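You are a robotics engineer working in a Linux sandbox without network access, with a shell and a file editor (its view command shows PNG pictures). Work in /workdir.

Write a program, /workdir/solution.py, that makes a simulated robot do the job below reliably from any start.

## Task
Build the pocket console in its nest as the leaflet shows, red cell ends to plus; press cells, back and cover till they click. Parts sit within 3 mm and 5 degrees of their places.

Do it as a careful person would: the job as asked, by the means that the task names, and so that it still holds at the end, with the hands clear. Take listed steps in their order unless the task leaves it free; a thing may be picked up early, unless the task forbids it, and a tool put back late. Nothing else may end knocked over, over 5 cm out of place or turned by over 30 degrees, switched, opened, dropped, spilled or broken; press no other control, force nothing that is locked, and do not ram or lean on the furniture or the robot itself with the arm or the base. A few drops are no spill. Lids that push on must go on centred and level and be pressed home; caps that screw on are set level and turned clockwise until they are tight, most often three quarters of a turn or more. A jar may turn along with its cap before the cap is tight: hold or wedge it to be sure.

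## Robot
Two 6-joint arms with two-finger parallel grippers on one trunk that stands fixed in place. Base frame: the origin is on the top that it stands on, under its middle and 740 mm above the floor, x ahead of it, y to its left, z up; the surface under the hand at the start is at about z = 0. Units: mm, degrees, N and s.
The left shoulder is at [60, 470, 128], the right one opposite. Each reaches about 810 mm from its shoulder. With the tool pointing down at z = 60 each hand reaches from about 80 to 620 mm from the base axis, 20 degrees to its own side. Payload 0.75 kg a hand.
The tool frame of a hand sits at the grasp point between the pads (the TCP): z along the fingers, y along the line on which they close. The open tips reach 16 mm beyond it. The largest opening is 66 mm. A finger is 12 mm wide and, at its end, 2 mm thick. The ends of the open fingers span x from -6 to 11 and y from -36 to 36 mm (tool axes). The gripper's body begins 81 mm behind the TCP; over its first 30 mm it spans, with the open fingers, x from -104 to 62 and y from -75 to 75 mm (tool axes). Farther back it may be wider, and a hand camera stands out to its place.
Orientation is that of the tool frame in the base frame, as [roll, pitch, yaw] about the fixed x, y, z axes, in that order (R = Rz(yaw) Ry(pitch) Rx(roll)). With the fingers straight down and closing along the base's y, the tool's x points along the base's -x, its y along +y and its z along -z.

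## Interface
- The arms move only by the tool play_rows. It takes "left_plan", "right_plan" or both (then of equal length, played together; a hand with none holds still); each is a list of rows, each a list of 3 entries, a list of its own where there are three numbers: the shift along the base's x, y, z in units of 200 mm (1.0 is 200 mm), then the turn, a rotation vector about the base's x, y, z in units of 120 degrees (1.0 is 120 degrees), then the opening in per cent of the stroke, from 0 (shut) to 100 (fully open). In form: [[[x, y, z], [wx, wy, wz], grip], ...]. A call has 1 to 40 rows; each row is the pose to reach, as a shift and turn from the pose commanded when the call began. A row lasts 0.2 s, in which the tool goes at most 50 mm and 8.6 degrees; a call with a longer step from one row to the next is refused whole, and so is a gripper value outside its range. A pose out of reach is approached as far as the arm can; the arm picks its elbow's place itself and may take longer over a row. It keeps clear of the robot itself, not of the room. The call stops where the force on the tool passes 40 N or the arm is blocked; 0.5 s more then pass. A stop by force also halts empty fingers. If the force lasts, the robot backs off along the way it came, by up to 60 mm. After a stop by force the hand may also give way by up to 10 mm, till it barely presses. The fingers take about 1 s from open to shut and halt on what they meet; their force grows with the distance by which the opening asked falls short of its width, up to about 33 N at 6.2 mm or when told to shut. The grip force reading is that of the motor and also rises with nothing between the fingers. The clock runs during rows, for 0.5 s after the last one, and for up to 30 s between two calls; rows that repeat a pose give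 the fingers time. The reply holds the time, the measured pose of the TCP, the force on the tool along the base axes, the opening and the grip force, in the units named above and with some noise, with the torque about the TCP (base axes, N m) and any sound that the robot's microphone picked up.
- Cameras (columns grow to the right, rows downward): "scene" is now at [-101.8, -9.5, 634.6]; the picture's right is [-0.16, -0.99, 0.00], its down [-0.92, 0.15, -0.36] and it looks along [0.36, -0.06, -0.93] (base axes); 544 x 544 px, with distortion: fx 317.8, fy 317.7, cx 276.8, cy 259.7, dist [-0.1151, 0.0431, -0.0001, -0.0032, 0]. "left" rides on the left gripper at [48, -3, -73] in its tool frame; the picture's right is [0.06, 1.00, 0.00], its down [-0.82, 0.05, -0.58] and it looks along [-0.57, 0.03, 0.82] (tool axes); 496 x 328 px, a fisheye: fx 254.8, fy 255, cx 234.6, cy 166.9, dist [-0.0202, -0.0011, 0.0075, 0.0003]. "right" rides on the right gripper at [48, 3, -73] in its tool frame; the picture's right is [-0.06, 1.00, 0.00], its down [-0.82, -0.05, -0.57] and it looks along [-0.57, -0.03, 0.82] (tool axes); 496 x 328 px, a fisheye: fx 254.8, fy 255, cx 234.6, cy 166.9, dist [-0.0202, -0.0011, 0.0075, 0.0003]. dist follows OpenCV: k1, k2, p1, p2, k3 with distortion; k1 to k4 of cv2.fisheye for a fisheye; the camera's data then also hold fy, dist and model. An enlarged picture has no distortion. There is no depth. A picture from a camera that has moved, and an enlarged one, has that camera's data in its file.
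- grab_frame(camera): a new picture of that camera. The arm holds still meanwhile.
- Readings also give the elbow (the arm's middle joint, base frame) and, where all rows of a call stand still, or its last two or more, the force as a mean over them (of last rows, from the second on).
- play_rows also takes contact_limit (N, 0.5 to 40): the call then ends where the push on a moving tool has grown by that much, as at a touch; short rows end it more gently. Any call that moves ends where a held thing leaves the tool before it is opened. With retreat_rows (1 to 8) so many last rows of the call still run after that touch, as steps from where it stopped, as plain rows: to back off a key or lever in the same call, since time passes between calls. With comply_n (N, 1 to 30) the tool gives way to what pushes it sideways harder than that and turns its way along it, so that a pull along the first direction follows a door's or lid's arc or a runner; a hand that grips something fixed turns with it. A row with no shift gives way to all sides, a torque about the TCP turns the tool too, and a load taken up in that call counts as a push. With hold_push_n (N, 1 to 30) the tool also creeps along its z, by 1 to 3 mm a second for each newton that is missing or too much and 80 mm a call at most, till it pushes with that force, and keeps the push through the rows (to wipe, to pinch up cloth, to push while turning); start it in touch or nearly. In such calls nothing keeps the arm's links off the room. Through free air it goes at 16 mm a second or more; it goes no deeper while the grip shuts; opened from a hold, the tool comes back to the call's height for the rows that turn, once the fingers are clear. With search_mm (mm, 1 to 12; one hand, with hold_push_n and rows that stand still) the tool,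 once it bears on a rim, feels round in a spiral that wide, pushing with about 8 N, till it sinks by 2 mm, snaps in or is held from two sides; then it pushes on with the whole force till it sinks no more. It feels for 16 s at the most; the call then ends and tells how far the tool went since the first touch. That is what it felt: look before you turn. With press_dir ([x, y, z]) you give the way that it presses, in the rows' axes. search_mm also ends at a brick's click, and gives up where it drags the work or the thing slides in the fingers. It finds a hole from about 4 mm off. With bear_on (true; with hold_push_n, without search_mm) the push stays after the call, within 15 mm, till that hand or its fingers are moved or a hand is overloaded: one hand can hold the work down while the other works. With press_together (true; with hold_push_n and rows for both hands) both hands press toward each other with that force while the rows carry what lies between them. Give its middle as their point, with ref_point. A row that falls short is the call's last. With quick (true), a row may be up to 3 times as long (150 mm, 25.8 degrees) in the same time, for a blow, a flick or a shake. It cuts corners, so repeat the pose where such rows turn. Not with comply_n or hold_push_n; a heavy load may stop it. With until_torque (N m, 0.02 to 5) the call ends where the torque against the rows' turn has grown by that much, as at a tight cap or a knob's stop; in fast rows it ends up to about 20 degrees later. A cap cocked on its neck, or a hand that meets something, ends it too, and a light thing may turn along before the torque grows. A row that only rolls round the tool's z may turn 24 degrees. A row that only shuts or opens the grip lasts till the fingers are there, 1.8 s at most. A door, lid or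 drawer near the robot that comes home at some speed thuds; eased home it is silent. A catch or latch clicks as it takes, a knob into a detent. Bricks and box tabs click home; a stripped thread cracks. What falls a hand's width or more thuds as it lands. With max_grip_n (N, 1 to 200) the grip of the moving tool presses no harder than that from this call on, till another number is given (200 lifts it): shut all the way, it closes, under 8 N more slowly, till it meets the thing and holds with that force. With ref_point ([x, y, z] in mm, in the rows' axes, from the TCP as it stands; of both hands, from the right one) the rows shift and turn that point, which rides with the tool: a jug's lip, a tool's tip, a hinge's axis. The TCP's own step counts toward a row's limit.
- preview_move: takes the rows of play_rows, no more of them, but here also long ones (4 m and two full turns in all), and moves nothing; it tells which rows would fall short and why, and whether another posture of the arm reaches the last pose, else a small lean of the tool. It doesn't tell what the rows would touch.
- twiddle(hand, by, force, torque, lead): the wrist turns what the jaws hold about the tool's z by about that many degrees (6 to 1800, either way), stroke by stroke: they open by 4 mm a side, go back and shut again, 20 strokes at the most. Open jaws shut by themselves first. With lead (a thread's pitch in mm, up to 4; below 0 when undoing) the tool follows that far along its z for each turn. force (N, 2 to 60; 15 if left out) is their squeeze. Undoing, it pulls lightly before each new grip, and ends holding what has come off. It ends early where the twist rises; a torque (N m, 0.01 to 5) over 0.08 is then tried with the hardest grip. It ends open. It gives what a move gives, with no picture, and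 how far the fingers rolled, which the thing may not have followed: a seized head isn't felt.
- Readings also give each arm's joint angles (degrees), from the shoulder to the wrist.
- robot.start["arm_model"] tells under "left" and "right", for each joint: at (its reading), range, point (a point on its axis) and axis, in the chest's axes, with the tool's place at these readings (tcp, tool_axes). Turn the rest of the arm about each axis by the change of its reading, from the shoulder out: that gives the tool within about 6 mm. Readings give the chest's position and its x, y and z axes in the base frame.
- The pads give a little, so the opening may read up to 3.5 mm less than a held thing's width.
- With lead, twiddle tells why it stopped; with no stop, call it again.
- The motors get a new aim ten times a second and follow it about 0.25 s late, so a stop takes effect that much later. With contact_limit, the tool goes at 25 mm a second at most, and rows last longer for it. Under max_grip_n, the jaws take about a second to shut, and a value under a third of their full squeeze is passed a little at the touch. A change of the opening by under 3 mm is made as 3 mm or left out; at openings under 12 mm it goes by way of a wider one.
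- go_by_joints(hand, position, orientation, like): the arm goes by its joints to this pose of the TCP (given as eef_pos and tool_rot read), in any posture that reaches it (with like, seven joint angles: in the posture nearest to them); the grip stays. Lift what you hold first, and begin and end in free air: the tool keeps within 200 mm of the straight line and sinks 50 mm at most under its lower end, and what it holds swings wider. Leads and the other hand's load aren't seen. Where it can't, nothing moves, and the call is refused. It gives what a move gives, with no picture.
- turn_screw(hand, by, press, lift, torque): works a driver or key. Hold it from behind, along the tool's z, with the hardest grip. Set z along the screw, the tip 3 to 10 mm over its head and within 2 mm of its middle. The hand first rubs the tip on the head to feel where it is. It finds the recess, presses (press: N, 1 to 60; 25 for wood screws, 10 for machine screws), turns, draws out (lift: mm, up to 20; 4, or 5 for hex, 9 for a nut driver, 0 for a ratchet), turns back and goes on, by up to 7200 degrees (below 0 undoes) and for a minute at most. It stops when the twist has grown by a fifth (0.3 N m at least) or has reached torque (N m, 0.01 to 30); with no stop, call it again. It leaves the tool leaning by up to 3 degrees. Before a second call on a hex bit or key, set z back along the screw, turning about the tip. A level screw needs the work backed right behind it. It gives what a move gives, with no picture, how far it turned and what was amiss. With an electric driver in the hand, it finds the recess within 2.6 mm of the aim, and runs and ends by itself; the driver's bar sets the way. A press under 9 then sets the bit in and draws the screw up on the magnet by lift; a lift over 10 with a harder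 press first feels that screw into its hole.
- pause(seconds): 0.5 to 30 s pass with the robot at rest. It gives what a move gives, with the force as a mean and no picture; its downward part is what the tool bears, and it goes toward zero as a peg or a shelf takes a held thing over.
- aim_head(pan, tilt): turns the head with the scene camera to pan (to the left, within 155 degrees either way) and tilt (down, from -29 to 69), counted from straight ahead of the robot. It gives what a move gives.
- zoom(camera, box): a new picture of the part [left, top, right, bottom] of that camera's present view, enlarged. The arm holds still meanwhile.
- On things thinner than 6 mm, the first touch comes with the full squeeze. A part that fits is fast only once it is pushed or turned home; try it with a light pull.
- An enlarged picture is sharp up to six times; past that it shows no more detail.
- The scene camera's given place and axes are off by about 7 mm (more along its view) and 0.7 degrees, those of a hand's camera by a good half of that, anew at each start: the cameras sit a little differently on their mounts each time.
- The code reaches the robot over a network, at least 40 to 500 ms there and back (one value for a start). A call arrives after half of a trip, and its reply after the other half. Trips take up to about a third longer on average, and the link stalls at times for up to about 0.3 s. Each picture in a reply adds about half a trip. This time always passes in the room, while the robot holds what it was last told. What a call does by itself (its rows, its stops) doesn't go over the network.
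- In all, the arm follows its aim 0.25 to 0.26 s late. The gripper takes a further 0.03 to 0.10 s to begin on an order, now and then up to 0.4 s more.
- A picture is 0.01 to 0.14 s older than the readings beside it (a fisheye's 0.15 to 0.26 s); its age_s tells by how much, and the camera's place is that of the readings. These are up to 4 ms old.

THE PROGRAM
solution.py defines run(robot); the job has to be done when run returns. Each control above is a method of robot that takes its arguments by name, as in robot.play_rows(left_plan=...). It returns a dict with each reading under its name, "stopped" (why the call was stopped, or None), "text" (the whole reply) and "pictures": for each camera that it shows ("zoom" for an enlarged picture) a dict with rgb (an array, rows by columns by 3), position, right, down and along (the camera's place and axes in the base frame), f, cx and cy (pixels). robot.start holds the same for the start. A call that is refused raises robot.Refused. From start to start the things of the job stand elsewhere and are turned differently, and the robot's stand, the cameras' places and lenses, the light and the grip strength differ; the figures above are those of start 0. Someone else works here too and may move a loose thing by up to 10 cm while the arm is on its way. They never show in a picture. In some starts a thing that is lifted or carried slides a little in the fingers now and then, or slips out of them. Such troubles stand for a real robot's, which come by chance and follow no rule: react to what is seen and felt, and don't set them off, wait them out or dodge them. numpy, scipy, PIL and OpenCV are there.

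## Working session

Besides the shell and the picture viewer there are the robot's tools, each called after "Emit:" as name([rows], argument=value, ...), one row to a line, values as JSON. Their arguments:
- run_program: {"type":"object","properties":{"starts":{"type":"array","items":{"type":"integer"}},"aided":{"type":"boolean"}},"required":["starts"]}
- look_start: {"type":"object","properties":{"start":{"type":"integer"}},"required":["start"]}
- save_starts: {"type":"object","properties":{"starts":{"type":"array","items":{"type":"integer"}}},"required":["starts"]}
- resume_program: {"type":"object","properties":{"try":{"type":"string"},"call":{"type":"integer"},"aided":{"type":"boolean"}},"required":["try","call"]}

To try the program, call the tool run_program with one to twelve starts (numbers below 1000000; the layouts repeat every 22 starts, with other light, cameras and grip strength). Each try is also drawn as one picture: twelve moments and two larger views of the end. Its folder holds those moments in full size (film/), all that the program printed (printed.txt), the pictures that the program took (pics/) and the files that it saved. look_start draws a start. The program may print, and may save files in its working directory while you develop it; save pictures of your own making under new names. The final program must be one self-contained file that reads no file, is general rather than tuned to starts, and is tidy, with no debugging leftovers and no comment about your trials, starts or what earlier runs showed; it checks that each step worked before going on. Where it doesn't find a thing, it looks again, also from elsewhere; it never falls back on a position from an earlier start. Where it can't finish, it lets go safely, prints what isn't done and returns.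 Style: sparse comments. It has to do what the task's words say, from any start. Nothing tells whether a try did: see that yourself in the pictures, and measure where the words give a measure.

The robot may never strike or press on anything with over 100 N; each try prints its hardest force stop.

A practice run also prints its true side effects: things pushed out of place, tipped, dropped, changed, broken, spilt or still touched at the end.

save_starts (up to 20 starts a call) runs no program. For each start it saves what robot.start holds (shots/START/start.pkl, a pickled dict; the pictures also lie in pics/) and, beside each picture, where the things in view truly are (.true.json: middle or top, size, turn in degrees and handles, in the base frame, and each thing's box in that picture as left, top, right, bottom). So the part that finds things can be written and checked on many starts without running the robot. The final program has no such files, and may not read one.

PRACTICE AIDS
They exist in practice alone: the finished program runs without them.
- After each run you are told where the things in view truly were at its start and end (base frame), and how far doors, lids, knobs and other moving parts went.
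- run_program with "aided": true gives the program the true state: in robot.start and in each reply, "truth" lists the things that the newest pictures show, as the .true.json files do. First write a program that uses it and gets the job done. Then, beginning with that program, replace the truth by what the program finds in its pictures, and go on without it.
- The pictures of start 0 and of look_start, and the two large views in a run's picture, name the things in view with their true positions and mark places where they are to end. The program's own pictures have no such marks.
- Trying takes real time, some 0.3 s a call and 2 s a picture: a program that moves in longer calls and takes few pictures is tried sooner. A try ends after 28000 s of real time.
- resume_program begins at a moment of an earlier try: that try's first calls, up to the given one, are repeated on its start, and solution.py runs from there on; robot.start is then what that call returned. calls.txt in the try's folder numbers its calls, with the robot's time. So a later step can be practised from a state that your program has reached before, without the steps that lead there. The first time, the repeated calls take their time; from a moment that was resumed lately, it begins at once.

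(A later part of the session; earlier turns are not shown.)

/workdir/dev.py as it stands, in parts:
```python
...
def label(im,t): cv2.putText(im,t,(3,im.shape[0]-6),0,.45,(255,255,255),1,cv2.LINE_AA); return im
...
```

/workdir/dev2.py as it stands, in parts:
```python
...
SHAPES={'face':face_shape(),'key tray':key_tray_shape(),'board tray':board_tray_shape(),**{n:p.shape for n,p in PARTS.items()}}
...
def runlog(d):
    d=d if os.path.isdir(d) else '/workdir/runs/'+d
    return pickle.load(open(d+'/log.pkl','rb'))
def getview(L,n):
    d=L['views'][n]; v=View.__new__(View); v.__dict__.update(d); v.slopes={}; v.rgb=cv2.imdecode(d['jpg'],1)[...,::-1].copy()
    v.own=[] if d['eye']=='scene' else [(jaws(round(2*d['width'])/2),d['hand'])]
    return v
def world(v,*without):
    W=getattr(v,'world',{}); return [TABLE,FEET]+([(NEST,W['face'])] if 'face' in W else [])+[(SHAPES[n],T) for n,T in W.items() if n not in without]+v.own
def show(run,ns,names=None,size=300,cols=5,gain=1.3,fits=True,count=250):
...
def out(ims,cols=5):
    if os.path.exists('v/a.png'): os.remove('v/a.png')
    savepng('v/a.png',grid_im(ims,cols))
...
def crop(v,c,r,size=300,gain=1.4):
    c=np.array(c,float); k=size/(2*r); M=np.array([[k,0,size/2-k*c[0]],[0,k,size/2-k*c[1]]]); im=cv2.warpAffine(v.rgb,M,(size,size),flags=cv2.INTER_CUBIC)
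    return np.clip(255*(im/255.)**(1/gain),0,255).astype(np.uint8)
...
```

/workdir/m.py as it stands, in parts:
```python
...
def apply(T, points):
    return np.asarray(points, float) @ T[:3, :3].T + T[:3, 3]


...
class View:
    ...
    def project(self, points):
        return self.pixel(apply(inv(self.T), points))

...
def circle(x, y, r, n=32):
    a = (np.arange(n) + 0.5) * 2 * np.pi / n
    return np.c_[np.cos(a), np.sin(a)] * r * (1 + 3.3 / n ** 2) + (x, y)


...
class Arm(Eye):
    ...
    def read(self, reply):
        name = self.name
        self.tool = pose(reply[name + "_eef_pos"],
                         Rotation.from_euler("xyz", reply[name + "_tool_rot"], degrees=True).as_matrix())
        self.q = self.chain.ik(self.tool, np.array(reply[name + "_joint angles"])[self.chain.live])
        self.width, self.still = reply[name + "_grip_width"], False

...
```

```bash
cd /workdir && grep -v "push\|creep\|guide\|align\|obs \|DRIFT" runs/041_start184/say.txt | cut -c1-170 | head -90
```

```text
face True
found key tray True
found board tray True
1820+46 #12     calibrate left [15] -> None
1820+66 #18    study cover [148.72  89.56  13.79] [21] -> False
1886+22 #21    look_round [1] -> None
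1927+28 #32    study cover [144.92  61.57   9.93] [8] -> True
1820+135#32   locate cover [35] -> None
1954+0  #32     resting left cover [0] -> <150.8 238.8 31.7 l85>
1954+0  #32     resting left cover [0] -> <155.1 246.1 31.7 l85>
1954+0  #32     resting left cover [0] -> <150.8 238.8 32.3 l92>
1954+0  #32     resting left cover [0] -> <155.1 246.1 32.3 l92>
1954+0  #32     resting left cover [0] -> <150.8 238.8 32.9 l100>
1954+0  #32     resting left cover [0] -> <155.1 246.1 32.9 l100>
1954+0  #32     resting left cover [0] -> <156.8 243.0 28.2 l106>
1954+0  #32    choose_grasp left cover [0] -> (grip46.4/5.7 <-0.0 -0.9 6.6 l45> 54)
     in hand #35 True [0.83, 0.85] [-0.24 -0.09 -0.02 -0.08  0.72 -0.17] at [-1.92 -0.09 -2.68] hold z -2.66 w 46.1
1954+56 #35   pick left cover [17] -> None
     in hand #36 True [0.71, 0.71, 0.71, 0.71] [-0.05  0.09  0.13  0.21  0.14 -0.11] at [-1.97  0.   -2.55] hold z -2.66 w 46.1
2011+0  #36    resting left cover [0] -> <155.2 246.1 31.7 l84>
2040+7  #37    let_go left board tray [5] -> None
2011+36 #37   set_down left [21] -> None
1820+228#37  attempt cover [74] -> False
2048+25 #43    study cover [154.49 233.57  42.1 ] [7] -> True
2048+25 #43   locate cover [7] -> None
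2072+0  #43     resting left cover [0] -> <150.6 238.3 32.9 l100>
2072+0  #43     resting left cover [0] -> <151.3 235.9 32.9 l100>
2072+0  #43     resting left cover [0] -> <151.3 235.9 32.9 l100>
2072+0  #43     resting left cover [0] -> <150.5 238.3 27.5 l92>
2072+0  #43     resting left cover [0] -> <156.7 242.5 28.0 l98>
2072+0  #43     resting left cover [0] -> <150.5 238.3 27.5 l92>
2072+0  #43     resting left cover [0] -> <150.6 238.3 28.1 l100>
2072+0  #43     resting left cover [0] -> <156.6 242.5 28.3 l106>
2072+0  #43     resting left cover [0] -> <150.6 238.3 28.1 l100>
2072+0  #43     resting left cover [0] -> <156.6 242.5 28.3 l106>
2072+0  #43     resting left cover [0] -> <154.9 245.6 31.7 l85>
2072+0  #43     resting left cover [0] -> <150.5 238.3 32.4 l92>
2072+0  #43     resting left cover [0] -> <154.9 245.6 32.4 l92>
2072+0  #43     resting left cover [0] -> <154.9 245.6 32.4 l92>
2072+0  #43     resting left cover [0] -> <156.7 242.5 27.4 l91>
2072+0  #43    choose_grasp left cover [0] -> (grip56.2/5.7 <-2.8 0.0 5.2 l38> 64)
2072+66 #45   pick left cover [23] -> !! the fingers did not get round the cover
2048+90 #45  attempt cover [30] -> !! the fingers did not get round the cover
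2138+4  #45  recover [3] -> None
2142+9  #48  look_round [2] -> None
2151+25 #54    study cover [144.97 203.03   8.92] [7] -> True
2151+25 #54   locate cover [7] -> None
2176+0  #54    choose_grasp left cover [0] -> (grip46.4/5.7 <0.0 0.0 4.4 l180> 54)
     in hand #57 True [0.86, 0.87] [ 0.13 -0.01  0.38  0.16 -0.27 -0.02] at [-0.71 -0.01  0.91] hold z 0.53 w 46.1
2176+44 #57   pick left cover [18] -> None
     in hand #58 True [0.85, 0.88] [-0.01  0.04  0.04  0.14 -0.3   0.01] at [-0.72  0.03  0.95] hold z 0.53 w 46.1
     in hand #60 True [0.85, 0.91] [-0.02 -0.03 -0.   -0.2   0.32 -0.04] at [-0.74  0.    0.95] hold z 0.53 w 46.1
     in hand #62 True [0.86, 0.88] [ 0.02 -0.02 -0.03  0.1   0.01  0.06] at [-0.72 -0.02  0.91] hold z 0.53 w 46.1
2254+8  #62    let_go left face [6] -> None
2220+42 #62   seat left <0.0 0.0 45.5 l0> [25] -> None
2272    #66    SITS cover [0.2 0.6] [ 0.1 -0.2  0.6  0.  -0.  -0.3] 0.94 
     EXTRA {} stopped in row 3 (left hand): the force on the tool passed its limit at 40 N (the readings are from after the stop); the commanded pose is now the measured 
2272+29 #66   press left cover [19] -> None
2312    #70    SITS cover [1.6 0.4] [ 0.2 -1.6  0.4 -0.6  0.2 -0.1] 0.93 
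2151+162#70  attempt cover [79] -> False
2330    #74    SITS cover [1.5 0.6] [ 0.1 -1.5  0.6 -0.7  0.1 -0.1] 0.93 
     EXTRA {} stopped in row 3 (left hand): the force on the tool passed its limit at 40 N (the readings are from after the stop); the commanded pose is now the measured 
2330+26 #74   press left cover [17] -> None
2366    #78    SITS cover [1.1 0.5] [ 0.1 -1.1  0.5  0.1  0.1 -0.1] 0.93 
2312+54 #78  attempt cover [30] -> False
2378    #82    SITS cover [0.9 0.6] [ 0.1 -0.9  0.6  0.1 -0.  -0.1] 0.93 
     EXTRA {} stopped in row 3 (left hand): the force on the tool passed its limit at 40 N (the readings are from after the stop); the commanded pose is now the measured 
2378+27 #82   press left cover [17] -> None
2416    #86    SITS cover [0.8 0.6] [ 0.1 -0.8  0.6  0.1  0.2 -0.2] 0.94 
2366+50 #86  attempt cover [26] -> False
2428    #90    SITS cover [0.7 0.7] [-0.  -0.7  0.7  0.2  0.2 -0.2] 0.93 
2428+0  #90    choose_grasp left cover [0] -> (grip46.4/5.7 <0.0 0.0 4.4 l180> 54)
     in hand #93 True [0.79, 0.78] [ 0.84  0.   -0.03  0.2   0.14 -0.07] at [-0.04  0.01  0.65] hold z 0.68 w 46.1
2428+28 #93   pick left cover [16] -> None
     in hand #94 True [0.81, 0.83] [-0.03  0.05  0.07 -0.06 -0.05 -0.06] at [-0.07  0.05  0.72] hold z 0.68 w 46.1
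     in hand #96 True [0.81, 0.81] [-0.02 -0.04 -0.04 -0.14  0.24 -0.09] at [-0.09  0.02  0.68] hold z 0.68 w 46.1
     in hand #98 True [0.82, 0.83] [-0.01  0.    0.    0.07 -0.08  0.1 ] at [-0.1   0.02  0.68] hold z 0.68 w 46.1
2489+7  #98    let_go left face [5] -> None
2457+39 #98   seat left <0.0 0.0 45.5 l0> [26] -> None
2506    #102   SITS cover [0.2 0.7] [-0.1 -0.2  0.7  0.1  0.3 -0.2] 0.94 
     EXTRA {} stopped in row 3 (left hand): the force on the tool passed its limit at 42 N (the readings are from after the stop); the commanded pose is now the measured 
2506+31 #102  press left cover [20] -> None
2548    #106   SITS cover [0.8 0.3] [ 0.3 -0.8  0.3 -0.7  0.2 -0.1] 0.93 
2416+132#106 attempt cover [76] -> False
2560    #110   SITS cover [0.8 0.7] [ 0.3 -0.7  0.7  0.1  0.3 -0.1] 0.95 
     EXTRA {} stopped in row 3 (left hand): the force on the tool passed its limit at 40 N (the readings are from after the stop); the commanded pose is now the measured 
2560+29 #110  press left cover [18] -> None
2600    #114   SITS cover [0.8 0.2] [ 0.5 -0.7  0.2 -0.6  0.2 -0. ] 0.94 
2548+52 #114 attempt cover [28] -> False
2612    #118   SITS cover [0.8 0.5] [ 0.4 -0.7  0.5  0.1  0.2  0. ] 0.95 
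```

```bash
cd /workdir && cat > t30.py <<'E'
exec(open('dev2.py').read())
L=runlog('041_start184')
print([(n,L['views'][n]['eye'],round(L['views'][n]['t'])) for n in L['views']][:70])
ims=show(L,[38,40,42,44,46,52,54,56],size=360,fits=False,gain=1.6)
out(ims,4)
E
python t30.py
```

```text
[(1, 'scene', 1820), (2, 'scene', 1820), (3, 'scene', 1820), (4, 'scene', 1820), (5, 'scene', 1820), (6, 'left', 1828), (7, 'left', 1828), (8, 'left', 1834), (9, 'left', 1842), (10, 'left', 1850), (11, 'left', 1857), (12, 'left', 1866), (13, 'left', 1871), (14, 'left', 1871), (15, 'left', 1876), (16, 'left', 1876), (17, 'left', 1886), (18, 'left', 1886), (19, 'scene', 1908), (20, 'scene', 1908), (21, 'scene', 1908), (22, 'scene', 1908), (23, 'scene', 1908), (24, 'scene', 1908), (25, 'left', 1917), (26, 'left', 1927), (27, 'left', 1937), (28, 'left', 1937), (29, 'left', 1944), (30, 'left', 1944), (31, 'left', 1954), (32, 'left', 1954), (33, 'left', 1987), (34, 'left', 1987), (35, 'left', 2004), (36, 'left', 2011), (37, 'left', 2022), (38, 'left', 2055), (39, 'left', 2055), (40, 'left', 2062), (41, 'left', 2062), (42, 'left', 2072), (43, 'left', 2072), (44, 'left', 2109), (45, 'left', 2109), (46, 'scene', 2151), (47, 'scene', 2151), (48, 'scene', 2151), (49, 'left', 2159), (50, 'left', 2159), (51, 'left', 2165), (52, 'left', 2165), (53, 'left', 2176), (54, 'left', 2176), (55, 'left', 2195), (56, 'left', 2195), (57, 'left', 2213), (58, 'left', 2220), (59, 'left', 2228), (60, 'left', 2228), (61, 'left', 2237), (62, 'left', 2237), (63, 'left', 2266), (64, 'left', 2266), (65, 'left', 2272), (66, 'left', 2272), (67, 'left', 2307), (68, 'left', 2307), (69, 'left', 2312), (70, 'left', 2312)]
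```

```bash
cd /workdir && cat > t30.py <<'E'
exec(open('dev2.py').read())
L=runlog('041_start184')
ims=show(L,[28,30,32,39,41,43,50,52,54,56,64,66],size=360,fits=False,gain=1.6)
out(ims,4)
E
python t30.py
```

```text
(no output)
```

View /workdir/v/a.png

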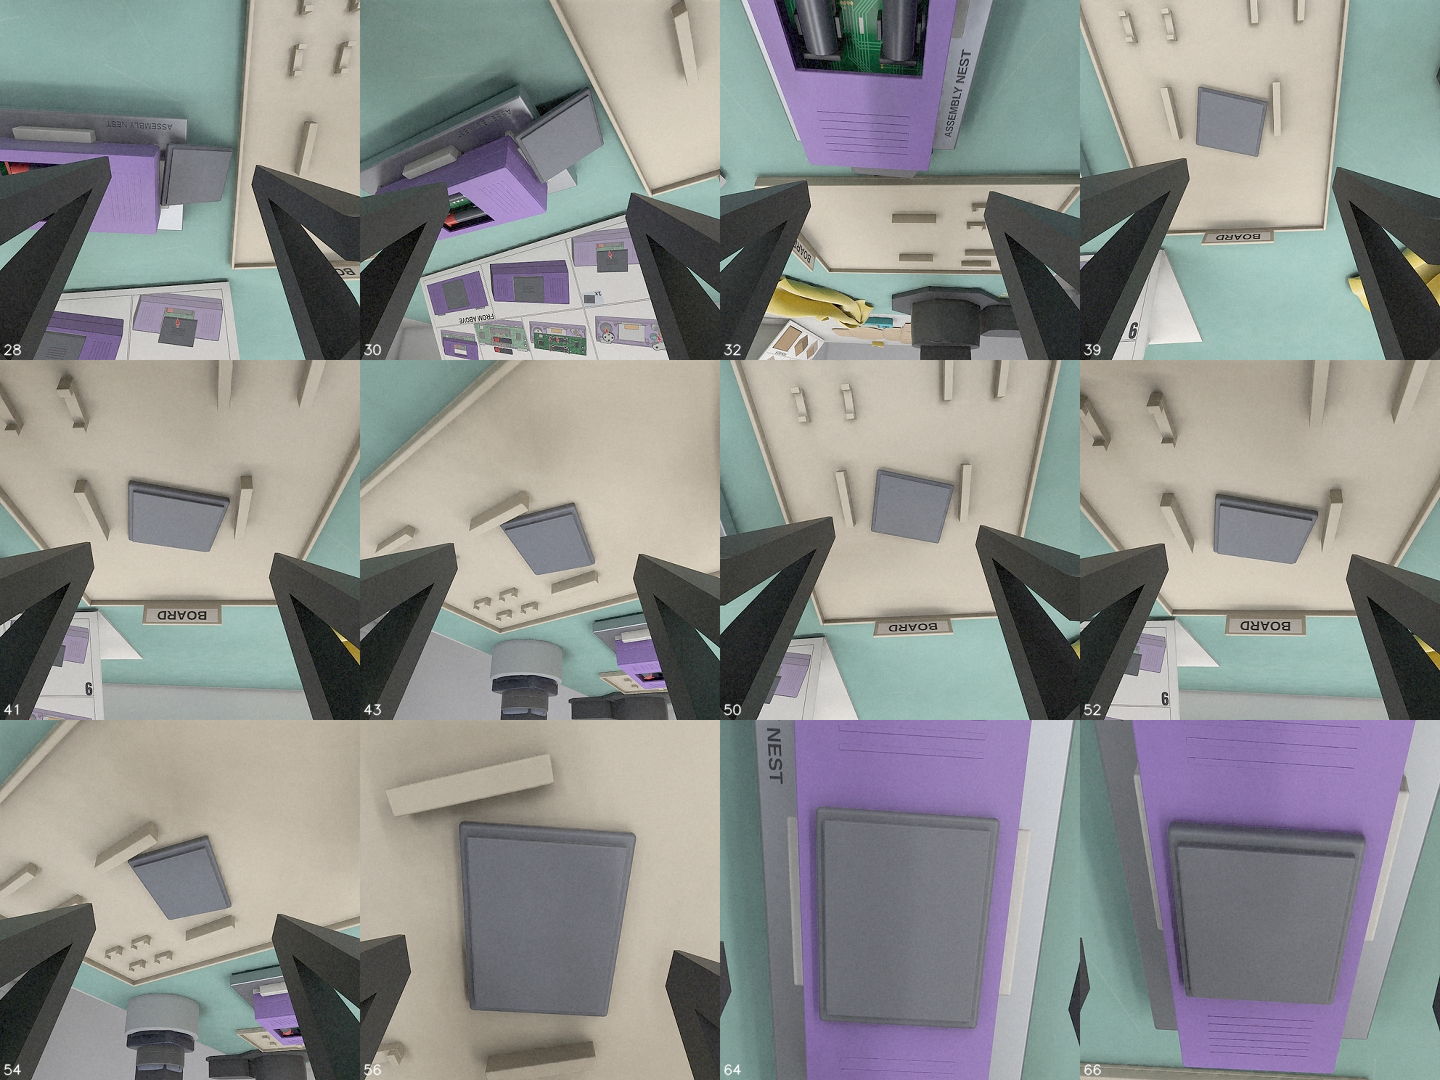

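```bash
cd /workdir && sed -n '/^2011+0 /,/^2011+36/p' runs/041_start184/say.txt | cut -c1-200; cat > t30.py <<'E'
exec(open('dev2.py').read())
L=runlog('041_start184')
ims=[]
for n in (52,56,57,64,66,37):
    v=getview(L,n); c=v.project(apply(v.world['cover'],SHAPES['cover'].middle)) if 'cover' in v.world else np.array(v.size)/2
    if n==52: c=np.array(v.size)/2
    r={52:80,56:230,57:170,64:230,66:230,37:200}[n]
    print(n,v.size,v.f)
    ims.append(label(crop(v,c,r*v.size[0]/640 if n!=57 and n!=37 else r,480,1.8),str(n)))
out(ims,3)
E
python t30.py; cat exp/lib0.py | head -5; sed -n '/def overlay/,/^def [a-z]*(/p' dev.py | head -30
```

```text
2011+0  #36    resting left cover [0] -> <155.2 246.1 31.7 l84>
     DRIFT [ 0.5  -0.31  0.2  -0.11 -0.16 -0.07] 2
2022    #37    obs left board tray 0.9 253 [-0.33  0.93 -0.14  0.3   0.38 -0.21] [-0.23 -0.09 -0.08]
2025+16 #37    guide <151.8 240.1 31.9 l130> [12] -> 0.67 [ -1.11   9.34 -10.07] [ 0.   0.  -0.3]
2042+4  #37     creep <155.3 235.7 46.1 l130> [3] -> None [-0.16  1.01  0.03] [-0.3 -0.2  0.2]
2040+7  #37    let_go left board tray [5] -> None
2011+36 #37   set_down left [21] -> None
52 [496 496] [395.5 395.5]
56 [496 496] [568. 568.]
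57 [496 496] [458. 458.]
64 [496 496] [752.3 752.3]
66 [496 496] [764.2 764.2]
37 [496 328] [254.8 255. ]
import pickle
def cam_T(p):
    R=np.array([p['right'],p['down'],p['along']]).T
    u,_,v=np.linalg.svd(R)
    return pose(p['position'],u@v)
def overlay(v,bodies,others=(),k=1,count=1500,gain=1.0,match=True,im=None):
    if im is None: im=cv2.resize(np.clip(255*(v.rgb/255.)**(1/gain),0,255).astype(np.uint8),None,fx=k,fy=k,interpolation=cv2.INTER_CUBIC)
    for i,(sh,T) in enumerate(bodies):
        if not len(sh.edges): continue
        t=Trace(v,sh,T,[b for j,b in enumerate(bodies) if j!=i]+list(others),count)
        if not len(t.points): continue
        off=t.match(T,2.5); px,_=t.place(T)
        for p,o,s in zip(px,off,t.strength):
            q=(p+.5)*k-.5; cv2.circle(im,(int(q[0]*8),int(q[1]*8)),5,(255,255,0) if (abs(o)<1.2 and s>.3) else (255,0,0),-1,cv2.LINE_AA,3)
    return im
def grid_im(ims,cols):
    h=max(i.shape[0] for i in ims);w=max(i.shape[1] for i in ims); rows=-(-len(ims)//cols); M=np.zeros((h*rows,w*cols,3),np.uint8)
    for k,i in enumerate(ims): M[k//cols*h:k//cols*h+i.shape[0],k%cols*w:k%cols*w+i.shape[1]]=i
    return M
def label(im,t): cv2.putText(im,t,(3,im.shape[0]-6),0,.45,(255,255,255),1,cv2.LINE_AA); return im
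```

View /workdir/v/a.png

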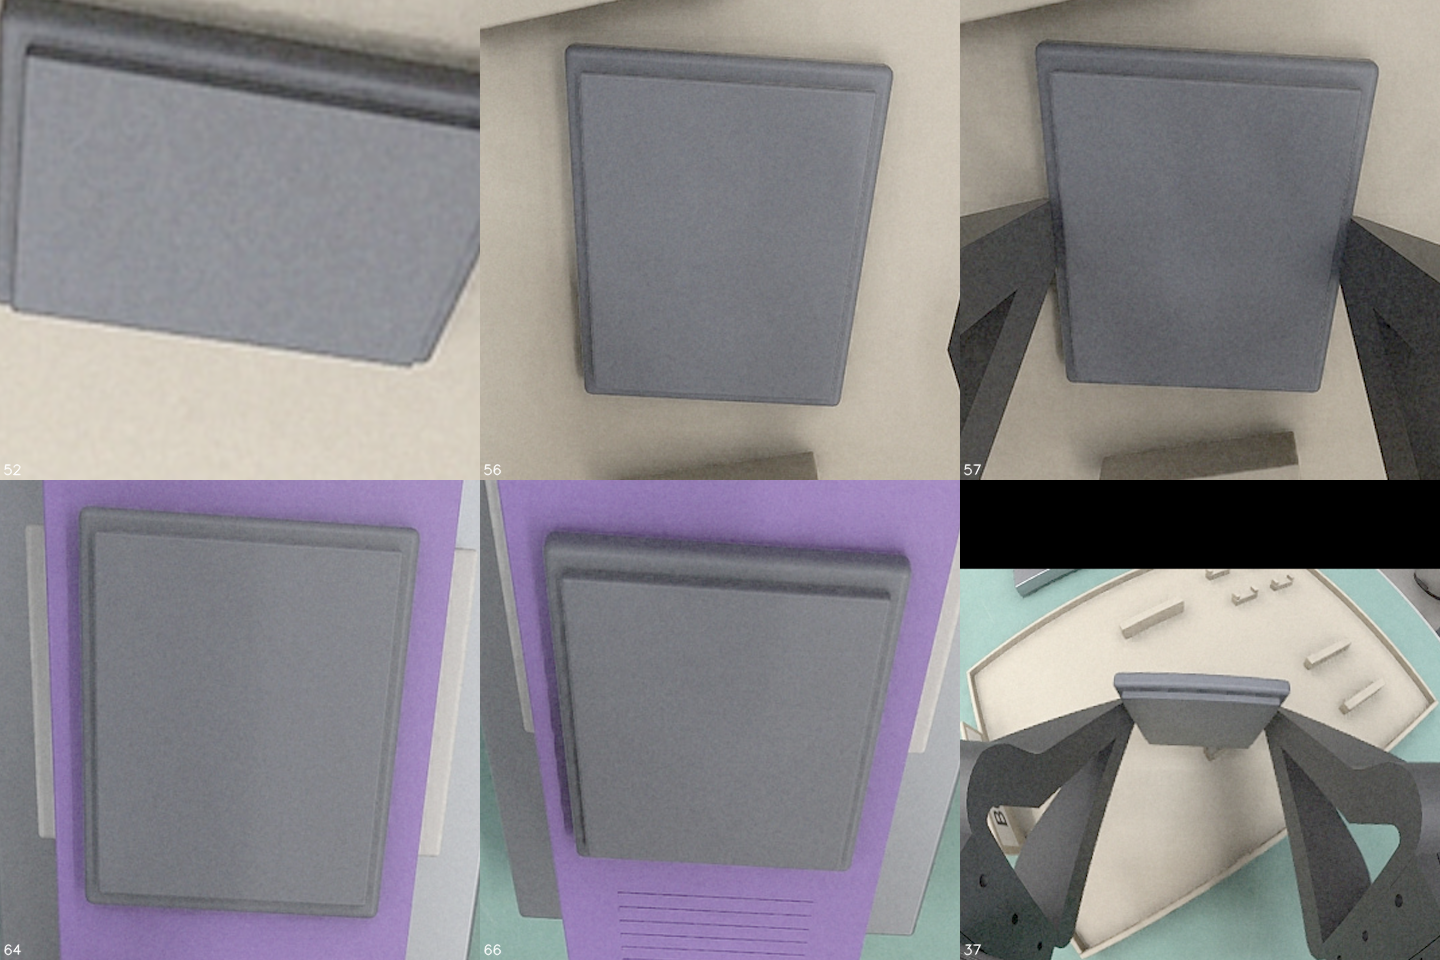

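```bash
cd /workdir && cat src/f_arm.py
```

```text
# ---------------------------------------------------------------- the arms

class Trouble(Exception):
    """A step did not work out."""


class NoWay(Trouble):
    """A move was not begun, because it cannot be made."""


class Listener:
    """The robot, with a count of the catches heard to take, less those heard to spring open."""

    def __init__(self, robot):
        self.robot, self.start, self.Refused, self.clicks = robot, robot.start, robot.Refused, 0

    def __getattr__(self, control):
        def call(**arguments):
            reply = getattr(self.robot, control)(**arguments)
            heard = str(reply.get("heard"))
            self.clicks += heard.count("snap") + heard.count("click") - heard.count("pop")
            return reply

        return call


TIP = pose([3.7, 0, 15.3], rot([0, 0.4, 0]))


def approach(hand):
    """The way in which a hand comes up to its work."""
    return hand[:3, 2] if slant(hand) > 28 else np.array([0, 0, -1.0])


class Calibration:
    """Kalman filter for the errors of the arms and the head, and for where the fixtures stand."""

    def __init__(self):
        self.x, self.P, self.slots = np.zeros(0), np.zeros((0, 0)), {}

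    def enter(self, key, value, spread):
        if key not in self.slots:
            self.slots[key] = slice(len(self.x), len(self.x) + len(value))
            self.x, self.P = np.r_[self.x, value], block_diag(self.P, np.eye(len(value)))
        slot = self.slots[key]
        self.P[slot], self.P[:, slot] = 0, 0
        self.x[slot], self.P[slot, slot] = value, np.diag(np.square(spread))

    def of(self, key):
        return self.x[self.slots[key]]

    def miss(self, eye, fixture, seen, centre, x):
        """How far the fixture's place is from where the eye saw it, and how that changes with the estimate."""
        def at(x):
            return gap(eye.posed(x[self.slots[eye]]) @ seen @ centre, fixture.posed(x[self.slots[fixture]]) @ centre)

        r, J = at(x), np.zeros((6, len(x)))
        for k in np.r_[self.slots[eye], self.slots[fixture]]:
            J[:, k] = (at(x + 0.01 * (np.arange(len(x)) == k)) - r) / 0.01
        return r, J

    def doubt(self, eye, fixture):
        J = self.miss(eye, fixture, inv(eye.T) @ fixture.T, np.eye(4), self.x)[1]
        return np.sqrt(np.trace((J @ self.P @ J.T)[:3, :3]))

    def observe(self, eye, fixture, found):
        """Takes in a fit of a fixture; what the errors do not explain becomes the eye's trim for that place."""
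        seen, centre = inv(eye.T) @ found.T, shift(*apply(inv(found.T), found.centre))
        slot, x, eye.trim = self.slots[fixture], self.x, np.zeros(3)
        self.P[slot, slot] += np.diag(np.square([0.15, 0.15, 0.02, 0.05]))
        noise = 2 * found.doubt + np.diag(np.square([0.3, 0.3, 0.3, 0.12, 0.12, 0.12]))
        for _ in range(2):
            r, J = self.miss(eye, fixture, seen, centre, x)
            r = r + J @ (self.x - x)
            S = J @ self.P @ J.T + noise
            surprise = r @ np.linalg.solve(S, r)
            gain = self.P @ J.T @ np.linalg.inv(S + noise * max(0.0, surprise / 12 - 1))
            x = self.x - gain @ r
        self.x, self.P = x, self.P - gain @ J @ self.P
        unexplained = self.miss(eye, fixture, seen, centre, x)[0][:3]
        eye.trim = np.linalg.solve(np.eye(3) + found.doubt[:3, :3] / 0.8 ** 2, unexplained)


class Eye:
    """Something that carries a camera."""

    def __init__(self, robot, name, calibration, picture):
        self.robot, self.name, self.calibration = robot, name, calibration
        self.lens, self.camera, self.trim = View(picture), np.eye(4), np.zeros(3)

    @property
    def T(self):
        return self.posed(self.calibration.of(self))

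    def picture(self, point=None, radius=0.0):
        """The whole picture, or an enlarged one of a ball round a point."""
        self.settle()
        if point is None:
            return self.placed(View(self.robot.grab_frame(camera=self.name)["pictures"][self.name]))
        lens = self.lens
        lens.T = self.T @ self.camera
        half = np.clip(radius * scale(lens, point), lens.size[0] / 12, lens.size.min() / 2 - 1)
        u, v = np.clip(lens.project(point), half, lens.size - half)
        reply = self.robot.zoom(camera=self.name, box=[float(e) for e in (u - half, v - half, u + half, v + half)])
        return self.placed(View(reply["pictures"]["zoom"]))

    def settle(self):
        """Waits till the camera has come to rest."""


class Head(Eye):
    def __init__(self, robot, calibration):
        super().__init__(robot, "scene", calibration, robot.start["pictures"]["scene"])
        self.pan = None
        self.aim(0)

    def aim(self, pan):
        if pan != self.pan:
            self.robot.aim_head(pan=pan, tilt=68)
            self.pan, self.mount = pan, View(self.robot.grab_frame(camera="scene")["pictures"]["scene"]).T
            self.calibration.enter(self, np.zeros(6), [7, 7, 9, 0.7, 0.7, 0.7])

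    def posed(self, errors):
        return shift(*self.trim) @ nudge(self.mount, errors)

    def placed(self, view):
        view.T, view.own = self.T, []
        return view


class Play:
    """A cloud of guesses at each joint's dead band, narrowed by how the joints answer small commands."""

    BAND = np.array([0.28, 1.05, 0.5, 0.14, 0.25, 0.15])
    CREEP = np.array([0.085, 0.03, 0.1, 0.2, 0.12, 0.2])
    random = np.random.default_rng(0)

    def __init__(self, middle, turning):
        self.turning = turning
        self.middle = middle + self.scatter([0.035, 0.1, 0.07, 0.04, 0.07, 0.07], 0.13)
        self.band = self.BAND * (1 + self.scatter([0.2, 0.08, 0.15, 0.2, 0.25, 0.2], 0))

    def scatter(self, each, turned):
        noise = self.random.normal(size=(200, 9))
        return noise[:, :6] * each + turned * noise[:, 6:] @ self.turning.T

    def motion(self, lag):
        beyond = lag[..., None, :] - self.middle
        return beyond - (1 - self.CREEP) * np.clip(beyond, -self.band, self.band)

    def learn(self, lag, moved):
        guessed = self.motion(lag) + self.scatter(0.035, 0.035)
        state = np.c_[self.middle, self.band]
        a, b = state - state.mean(0), guessed - guessed.mean(0)
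        state += (moved - guessed) @ np.linalg.solve(b.T @ b, b.T @ a)
        self.middle, self.band = state[:, :6] + self.scatter(0.04, 0.045), np.maximum(state[:, 6:], 0.04)

    def best(self, lag, coupling, slopes, goal):
        """The change of the first three joints' commands that comes nearest to a goal for slopes @ motion."""
        wanted = np.linalg.solve(slopes[:3] @ coupling, goal[:3])
        mean, spread = (self.middle.mean(0) - lag)[:3] + wanted, np.diag((self.BAND[:3] + np.abs(wanted) / 2) ** 2)
        for _ in range(6):
            tries = self.random.multivariate_normal(mean, spread, 100)
            misses = self.motion(lag + tries @ coupling.T) @ slopes.T - goal
            cost = np.sum(misses.mean(1) ** 2 + 0.4 * misses.var(1), 1) + 0.1 * np.sum(tries ** 2, 1)
            best = tries[np.argsort(cost)[:12]]
            mean, spread = best[:4].mean(0), 1.5 * np.cov(best.T)
        return best[0]


class Arm(Eye):
    """Moves one hand in the calibrated frame, making up for each joint's sag and friction."""

    FRICTION = np.array([0.2, 1.0, 0.38, 0.08, 0.12, 0.12])
    STIFFNESS = np.array([130.0, 130.0, 227.0, 78.0, 100.0, 20.0])
    HULL = np.array([(-2, 1.1, -22, 79), (-22.5, 19, -60.3, 74.8), (16.8, 19.6, -63.6, 75.3)])

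    def __init__(self, robot, name, calibration, tray):
        start = robot.start
        super().__init__(robot, name, calibration, start["pictures"][name])
        chest = pose(start["chest position"], Rotation.from_matrix(np.array(start["chest axes"]).T).as_matrix())
        self.chain = Chain(start["arm_model"][name], chest)
        self.base, self.tray = self.chain.point[1], tray
        self.stand_by = shift(205, np.sign(self.base[1]) * 330, 170) @ DOWN
        calibration.enter(self, np.zeros(12), [0.8, 0.6, 0.4, 3, 3, 3, 0.4, 0.4, 0.6, 0.25, 0.25, 0.25])
        self.play, self.lost, self.calibrated = None, True, False
        self.read(start)
        self.camera = inv(self.tool @ TIP) @ self.lens.T
        self.command, self.opening, self.squeeze, self.load = self.tool, 66, 15.0, None

    def read(self, reply):
        name = self.name
        self.tool = pose(reply[name + "_eef_pos"],
                         Rotation.from_euler("xyz", reply[name + "_tool_rot"], degrees=True).as_matrix())
        self.q = self.chain.ik(self.tool, np.array(reply[name + "_joint angles"])[self.chain.live])
        self.width, self.still = reply[name + "_grip_width"], False

    def settle(self):
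        for _ in range(3):
            if not self.still:
                before = self.T
                self.send([self.command])
                self.still = np.linalg.norm(gap(before, self.T)[:3]) < 0.35

    def placed(self, view):
        view.T, view.own = self.T @ self.camera, [(jaws(round(2 * self.width) / 2), self.T)]
        return view

    def errors(self, errors=None):
        errors = self.calibration.of(self) if errors is None else errors
        return errors[:6], TIP @ nudge(np.eye(4), errors[6:])

    def posed(self, errors=None, q=None):
        offsets, tip = self.errors(errors)
        return shift(*self.trim) @ self.chain.fk((self.q if q is None else q) + offsets) @ tip

    def solve(self, T, near=None, margin=8):
        """Joint readings that put the hand at T with the wrist unflipped, or None."""
        offsets, tip = self.errors()
        tool = shift(*-self.trim) @ T @ inv(tip)
        if near is None:
            out = tool[:3, 3] - 220 * tool[:3, 2] - self.base
            waist = self.chain.at[0] + self.chain.axis[0, 2] * wrap(np.degrees(
                np.arctan2(out[1], out[0]) - np.arctan2(*(self.chain.point[4] - self.base)[1::-1])))
            near = np.array([waist, 0.0, 110.0, 0.0, 70.0, 0.0])
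            axis = self.chain.forward(near)[1][3:, 5]
            level = between(tool[:3, 2], self.chain.fk(near)[:3, 2]) @ tool[:3, :3]
            near[5] = rotvec(level @ self.chain.fk(near)[:3, :3].T) @ axis
        q = self.chain.ik(tool, near + offsets)
        if np.abs(gap(self.chain.fk(q), tool)).max() > 0.01:
            return None
        q = wrap(q - offsets)
        within = np.all((q > self.chain.range[:, 0] + margin) & (q < self.chain.range[:, 1] - margin))
        return q if within and abs(q[3]) < 110 - 2 * margin and min(q[2], q[4]) > 6 + 2 * margin else None

    def above(self, T, height):
        """The pose that much higher, set more upright where the arm's reach asks for it."""
        upright = pose(T[:3, 3], between(T[:3, 2], [0, 0, -1.0]) @ T[:3, :3])
        poses = [shift(z=height) @ blend(T, upright, s) for s in (0, 0.3, 0.6, 1)]
        return next((P for P in poses if self.solve(P, margin=3) is not None), poses[0])

    def joints(self, T, near=None):
        q = self.solve(T, near, margin=2)
        if q is None:
            raise NoWay(f"the {self.name} arm cannot reach {np.round(T[:3, 3])}")
        return q

    def route(self, poses, q=None):
        """Joint readings through the poses that keep the fingertips on straight lines."""
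        path = [self.q if q is None else q]
        for T in poses:
            a = path[-1]
            b = self.joints(T, a if np.linalg.norm(gap(self.posed(q=a), T)[3:]) < 30 else None)
            A, B = (apply(self.chain.fk(end), TIP[:3, 3]) for end in (a, b))
            length = np.linalg.norm(B - A)
            steps = np.linspace(0, 1, 2 + int(max(length / (14 if self.load else 30), np.abs(b - a).max() / 7)))
            for s in np.r_[steps[1:-1], 0.15 * steps[-2] + 0.85]:
                q = a + s * (b - a)
                on_line = pose(A + s * (B - A), (self.chain.fk(q) @ TIP)[:3, :3])
                path.append(self.chain.ik(on_line @ inv(TIP), q))
            path.append(b)
        return path[1:]

    def batches(self, poses):
        """Cuts commanded poses into the rows of calls."""
        steps, start, last = [], self.command, self.command
        for T in poses:
            d = gap(last, T)
            n = int(max(np.linalg.norm(d[:3]) / 48, np.linalg.norm(d[3:]) / 8.4)) + 1
            steps, last = steps + [blend(last, T, (i + 1) / n) for i in range(n)], T
        while steps:
            rows = []
            while steps and len(rows) < 40 and not (rows and np.linalg.norm(rows[-1][1]) > 1.37):
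                last = steps.pop(0)
                d = gap(start, last)
                rows.append([(d[:3] / 200).tolist(), (d[3:] / 120).tolist(), self.opening / 0.66])
            start = last
            yield {self.name + "_plan": rows}, last

    def lead(self, q):
        """By how much the joints' commands exceed their readings when friction bears none of the arm's weight."""
        reach = np.linalg.norm((self.chain.fk(q)[:3, 3] - self.base)[:2])
        return np.array([0, -0.5 - 0.0017 * reach, -0.3, 0, 0.02, 0])

    def at_rest(self, q):
        return self.chain.fk(q + self.lead(q))

    def send(self, poses):
        for plan, self.command in self.batches(poses):
            reply = self.robot.play_rows(max_grip_n=self.squeeze, **plan)
            self.read(reply)
            if reply["stopped"]:
                self.command, self.lost, self.play = self.tool, True, None
                raise Trouble(f"the {self.name} arm was stopped: {reply['stopped']}")

    def leeway(self, q, width=66):
        """About how far the fingers keep from where the robot will not let them go, next to its own foot."""
        balls = np.vstack([(self.HULL + [0, width / 2, 0, 0]) * [1, s, 1, 1] for s in SIGNS])
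        at = apply(turn(z=15) @ shift(*-self.base[:2]) @ self.at_rest(q) @ TIP, balls[:, :3])
        return np.min(np.linalg.norm(np.maximum(np.abs(at) - [31, 37, 71.5], 0), axis=1) - balls[:, 3])

    def can_follow(self, path):
        """Asks the robot whether its own body is out of the way along these readings, and just beside them."""
        rows, turned = [], np.zeros(3)
        for q in path[::-1 - len(path) // 40][::-1]:
            T = self.at_rest(q)
            margin = np.r_[3 * unit((self.base - T[:3, 3])[:2]), -2] * min(1.0, np.abs(q - self.q).max() / 30)
            d = gap(self.command, shift(*margin) @ T)
            turned = min(d[3:], d[3:] - 360 * unit(d[3:]), key=lambda same: np.linalg.norm(same - turned))
            rows.append([(d[:3] / 200).tolist(), (turned / 120).tolist(), self.opening / 0.66])
        return "fall short" not in self.robot.preview_move(**{self.name + "_plan": rows})["text"]

    def keep_up(self, aim):
        if np.abs(self.q - aim).max() > 4:
            self.command, self.lost = self.at_rest(self.q), True
            raise Trouble(f"the {self.name} arm fell short")

    def regain(self):
        """Commands the present pose outright, in free air, so that the command is known again."""
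        T = self.at_rest(self.q)
        like = np.zeros(7)
        like[self.chain.live] = self.q
        angles = Rotation.from_matrix(T[:3, :3]).as_euler("xyz", True)
        with suppress(self.robot.Refused):
            self.read(self.robot.go_by_joints(hand=self.name, position=T[:3, 3].tolist(),
                                              orientation=angles.tolist(), like=like.tolist()))
            self.command, self.lost, self.play = T, False, None

    def follow(self, path):
        """Goes along joint readings, leaning into each joint's friction on the way and easing off at the end."""
        aims, way, last = [], np.zeros(6), self.q
        for q in path:
            way = np.where(np.abs(q - last) > 0.012, np.sign(q - last), way)
            aims.append(self.chain.fk(q + self.lead(q) + way * self.FRICTION))
            last = q
        self.play = None
        eased = self.chain.fk(last + self.lead(last) + way * self.FRICTION * [0, 0.6, 0, 0, 0, 0])
        self.send(aims + [aims[-1], eased])
        self.keep_up(last)

    def move(self, *poses):
        self.follow(self.route(poses))

    def slopes(self):
        """The fingertips' motion for each joint."""
        tool, J = self.chain.forward(self.q)
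        J[:3] += np.radians(np.cross(J[3:].T, tool[:3, :3] @ TIP[:3, 3]).T)
        return J

    def wind(self, force):
        """How far the joints' commands must lead for the fingertips to exert a force."""
        return np.degrees(np.degrees(force @ self.slopes()[:3])) / 1000 / self.STIFFNESS

    def left(self, T):
        """The shift of the load, or of the empty fingertips, that is left till the hand is at T."""
        point = self.load.local if self.load else np.eye(4)
        return gap(self.T @ point, T @ point)[:3]

    def align(self, T, within):
        """Turns the hand like T; the robot follows turns only to some tenths of a degree."""
        for _ in range(5):
            miss = gap(self.T, T)[3:]
            if abs(miss[2]) < within and np.linalg.norm(miss[:2]) < within + 0.6:
                return
            self.play = None
            self.send([nudge(self.command @ TIP, np.r_[np.zeros(3), miss]) @ inv(TIP)] * 2)
            self.keep_up(self.chain.ik(self.command, self.q))

    def step(self, move, T, force=np.zeros(3), least=-np.inf):
        """Shifts the fingertips a little, turned like T; learns from it if they made the least share of the move."""
        before, slopes, wind = self.q, self.slopes(), self.wind(force)
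        aim = self.chain.ik(self.command, before)
        rates = np.linalg.inv(self.chain.forward(aim)[1])
        self.play = self.play or Play(self.lead(before), rates[:, 3:])
        shifting = np.linalg.inv(rates[:3, :3])
        weights = np.r_[1, 1, 0.85, np.full(3, 0.1 + (self.load.shape.size / 200 if self.load else 0))]
        goal = np.r_[move, np.clip(gap(self.T, T)[3:], -1, 1)]
        change = self.play.best(aim - before - wind, rates[:, :3] @ shifting, weights[:, None] * slopes, weights * goal)
        self.send([shift(*shifting @ change) @ self.command] * 2)
        aim = self.chain.ik(self.command, before) - wind
        self.keep_up(aim - self.lead(before))
        if slopes[:3] @ (self.q - before) @ move / (move @ move + 1e-6) > least:
            self.play.learn(aim - before, self.q - before)

    def creep(self, T, within=(0.4, 0.7), pace=3.0, tries=14):
        """Steps to T through free air, keeping to the line of approach."""
        axis = approach(T)
        for _ in range(tries):
            left = self.left(T)
            along, across = left @ axis, left - (left @ axis) * axis
            if np.linalg.norm(across) < within[0] and abs(along) < within[1]:
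                break
            on = np.clip(0.75 * along, -pace, pace) * np.clip(2 - np.linalg.norm(across) / (within[0] + 0.6), 0, 1)
            self.step(np.clip(across, -4, 4) + on * axis, T)

    def guide(self, T, bound=0.0, pace=1.5):
        """Goes to T along the line of approach, unless something stops the hand; gives the way that is left.

        Over the last stretch, as long as bound, it lets itself be led a little to the side.
        """
        axis = approach(T) * np.sign(self.left(T) @ approach(T))
        force, along = 0.0, self.left(T) @ axis
        while along > 0.4 and force < 2.5:
            across, before = np.clip(self.left(T) - along * axis, -1.2, 1.2), along
            if along < bound:
                across *= max(0.0, 1 - 0.5 / (np.linalg.norm(across) + 1e-6))
            self.step(across + min(along + 0.1, pace) * axis, T, force * axis, 0.2)
            along = self.left(T) @ axis
            force = force + 0.7 if before - along < 0.3 else max(0.0, force - 0.4 * (before - along))
        self.step(np.zeros(3), T, least=np.inf)
        return self.left(T) @ axis

    def push(self, way):
        """Winds the joints up so that the fingertips press that way by some newtons more."""
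        aim = self.chain.ik(self.command, self.q)
        self.send([self.chain.fk(aim + self.wind(force * way)) for force in (1.0, 2.0, 3.0)])

    def set_opening(self, width):
        width = int(np.clip(round(width), 0, 66))
        if width != self.opening:
            self.opening = width
            self.send([self.command] * 3)

    def find_fingers(self):
        """Measures how the camera sits on the hand."""
        sights, spread, guesses = [], (5, 5, 5, 0.4, 0.4, 0.4), []
        for width, sides in ((66, (-33, 33)), (24, (0,))):
            self.set_opening(width)
            views = [self.picture(apply(self.T, [0, y, -4]), 26) for y in sides]
            for view in views:
                view.T = self.camera
            sights.append((views, jaws(self.width)))
        for start in sorted(product(range(-15, 16, 3), repeat=3), key=np.linalg.norm):
            T = fit(*sights[0], shift(*start), reach=3, spread=spread, prior=np.eye(4), count=100).T
            guesses.append([fit(*sight, T, reach=1, spread=spread, prior=np.eye(4), centre=np.zeros(3))
                            for sight in sights])
            if min(found.score for found in guesses[-1]) > 0.95:
                break
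        fits = max(guesses, key=lambda pair: pair[0].score + pair[1].score)
        if min(found.score for found in fits) < 0.6:
            raise Trouble(f"the {self.name} fingers were not made out")
        weights = [np.linalg.inv(found.doubt) for found in fits]
        mean = np.linalg.solve(sum(weights), sum(w @ gap(np.eye(4), found.T) for w, found in zip(weights, fits)))
        self.camera = inv(nudge(np.eye(4), mean)) @ self.camera
        self.set_opening(66)
```

```bash
cd /workdir && cat > t31.py <<'E'
exec(open('dev2.py').read())
L=runlog('041_start184')
def rect(v,T,z,half=(130,100),k=3.0):
    xs=np.arange(-half[0],half[0],1/k); ys=np.arange(-half[1],half[1],1/k)
    P=np.stack(np.meshgrid(xs,ys,[z],indexing='xy'),-1)[:,:,0]
    px=v.project(apply(T,P.reshape(-1,3))).reshape(P.shape[:2]+(2,)).astype(np.float32)
    im=cv2.remap(v.rgb,px,None,cv2.INTER_CUBIC); im=np.clip(255*(im/255.)**(1/1.2),0,255).astype(np.uint8)
    for x in range(-120,121,20):
        for y in range(-80,81,20): cv2.circle(im,(int((x+half[0])*k),int((y+half[1])*k)),1,(255,0,0) if x and y else (0,0,255),-1)
    return label(im,f'{v.n} z{z}')
ims=[]
for n,z in ((38,14.4),(49,14.4),(9,14.4),(10,14.4)):
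    v=getview(L,n); ims.append(rect(v,v.world['board tray'],z))
out(ims,2)
E
python t31.py
```

```text
(no output)
```

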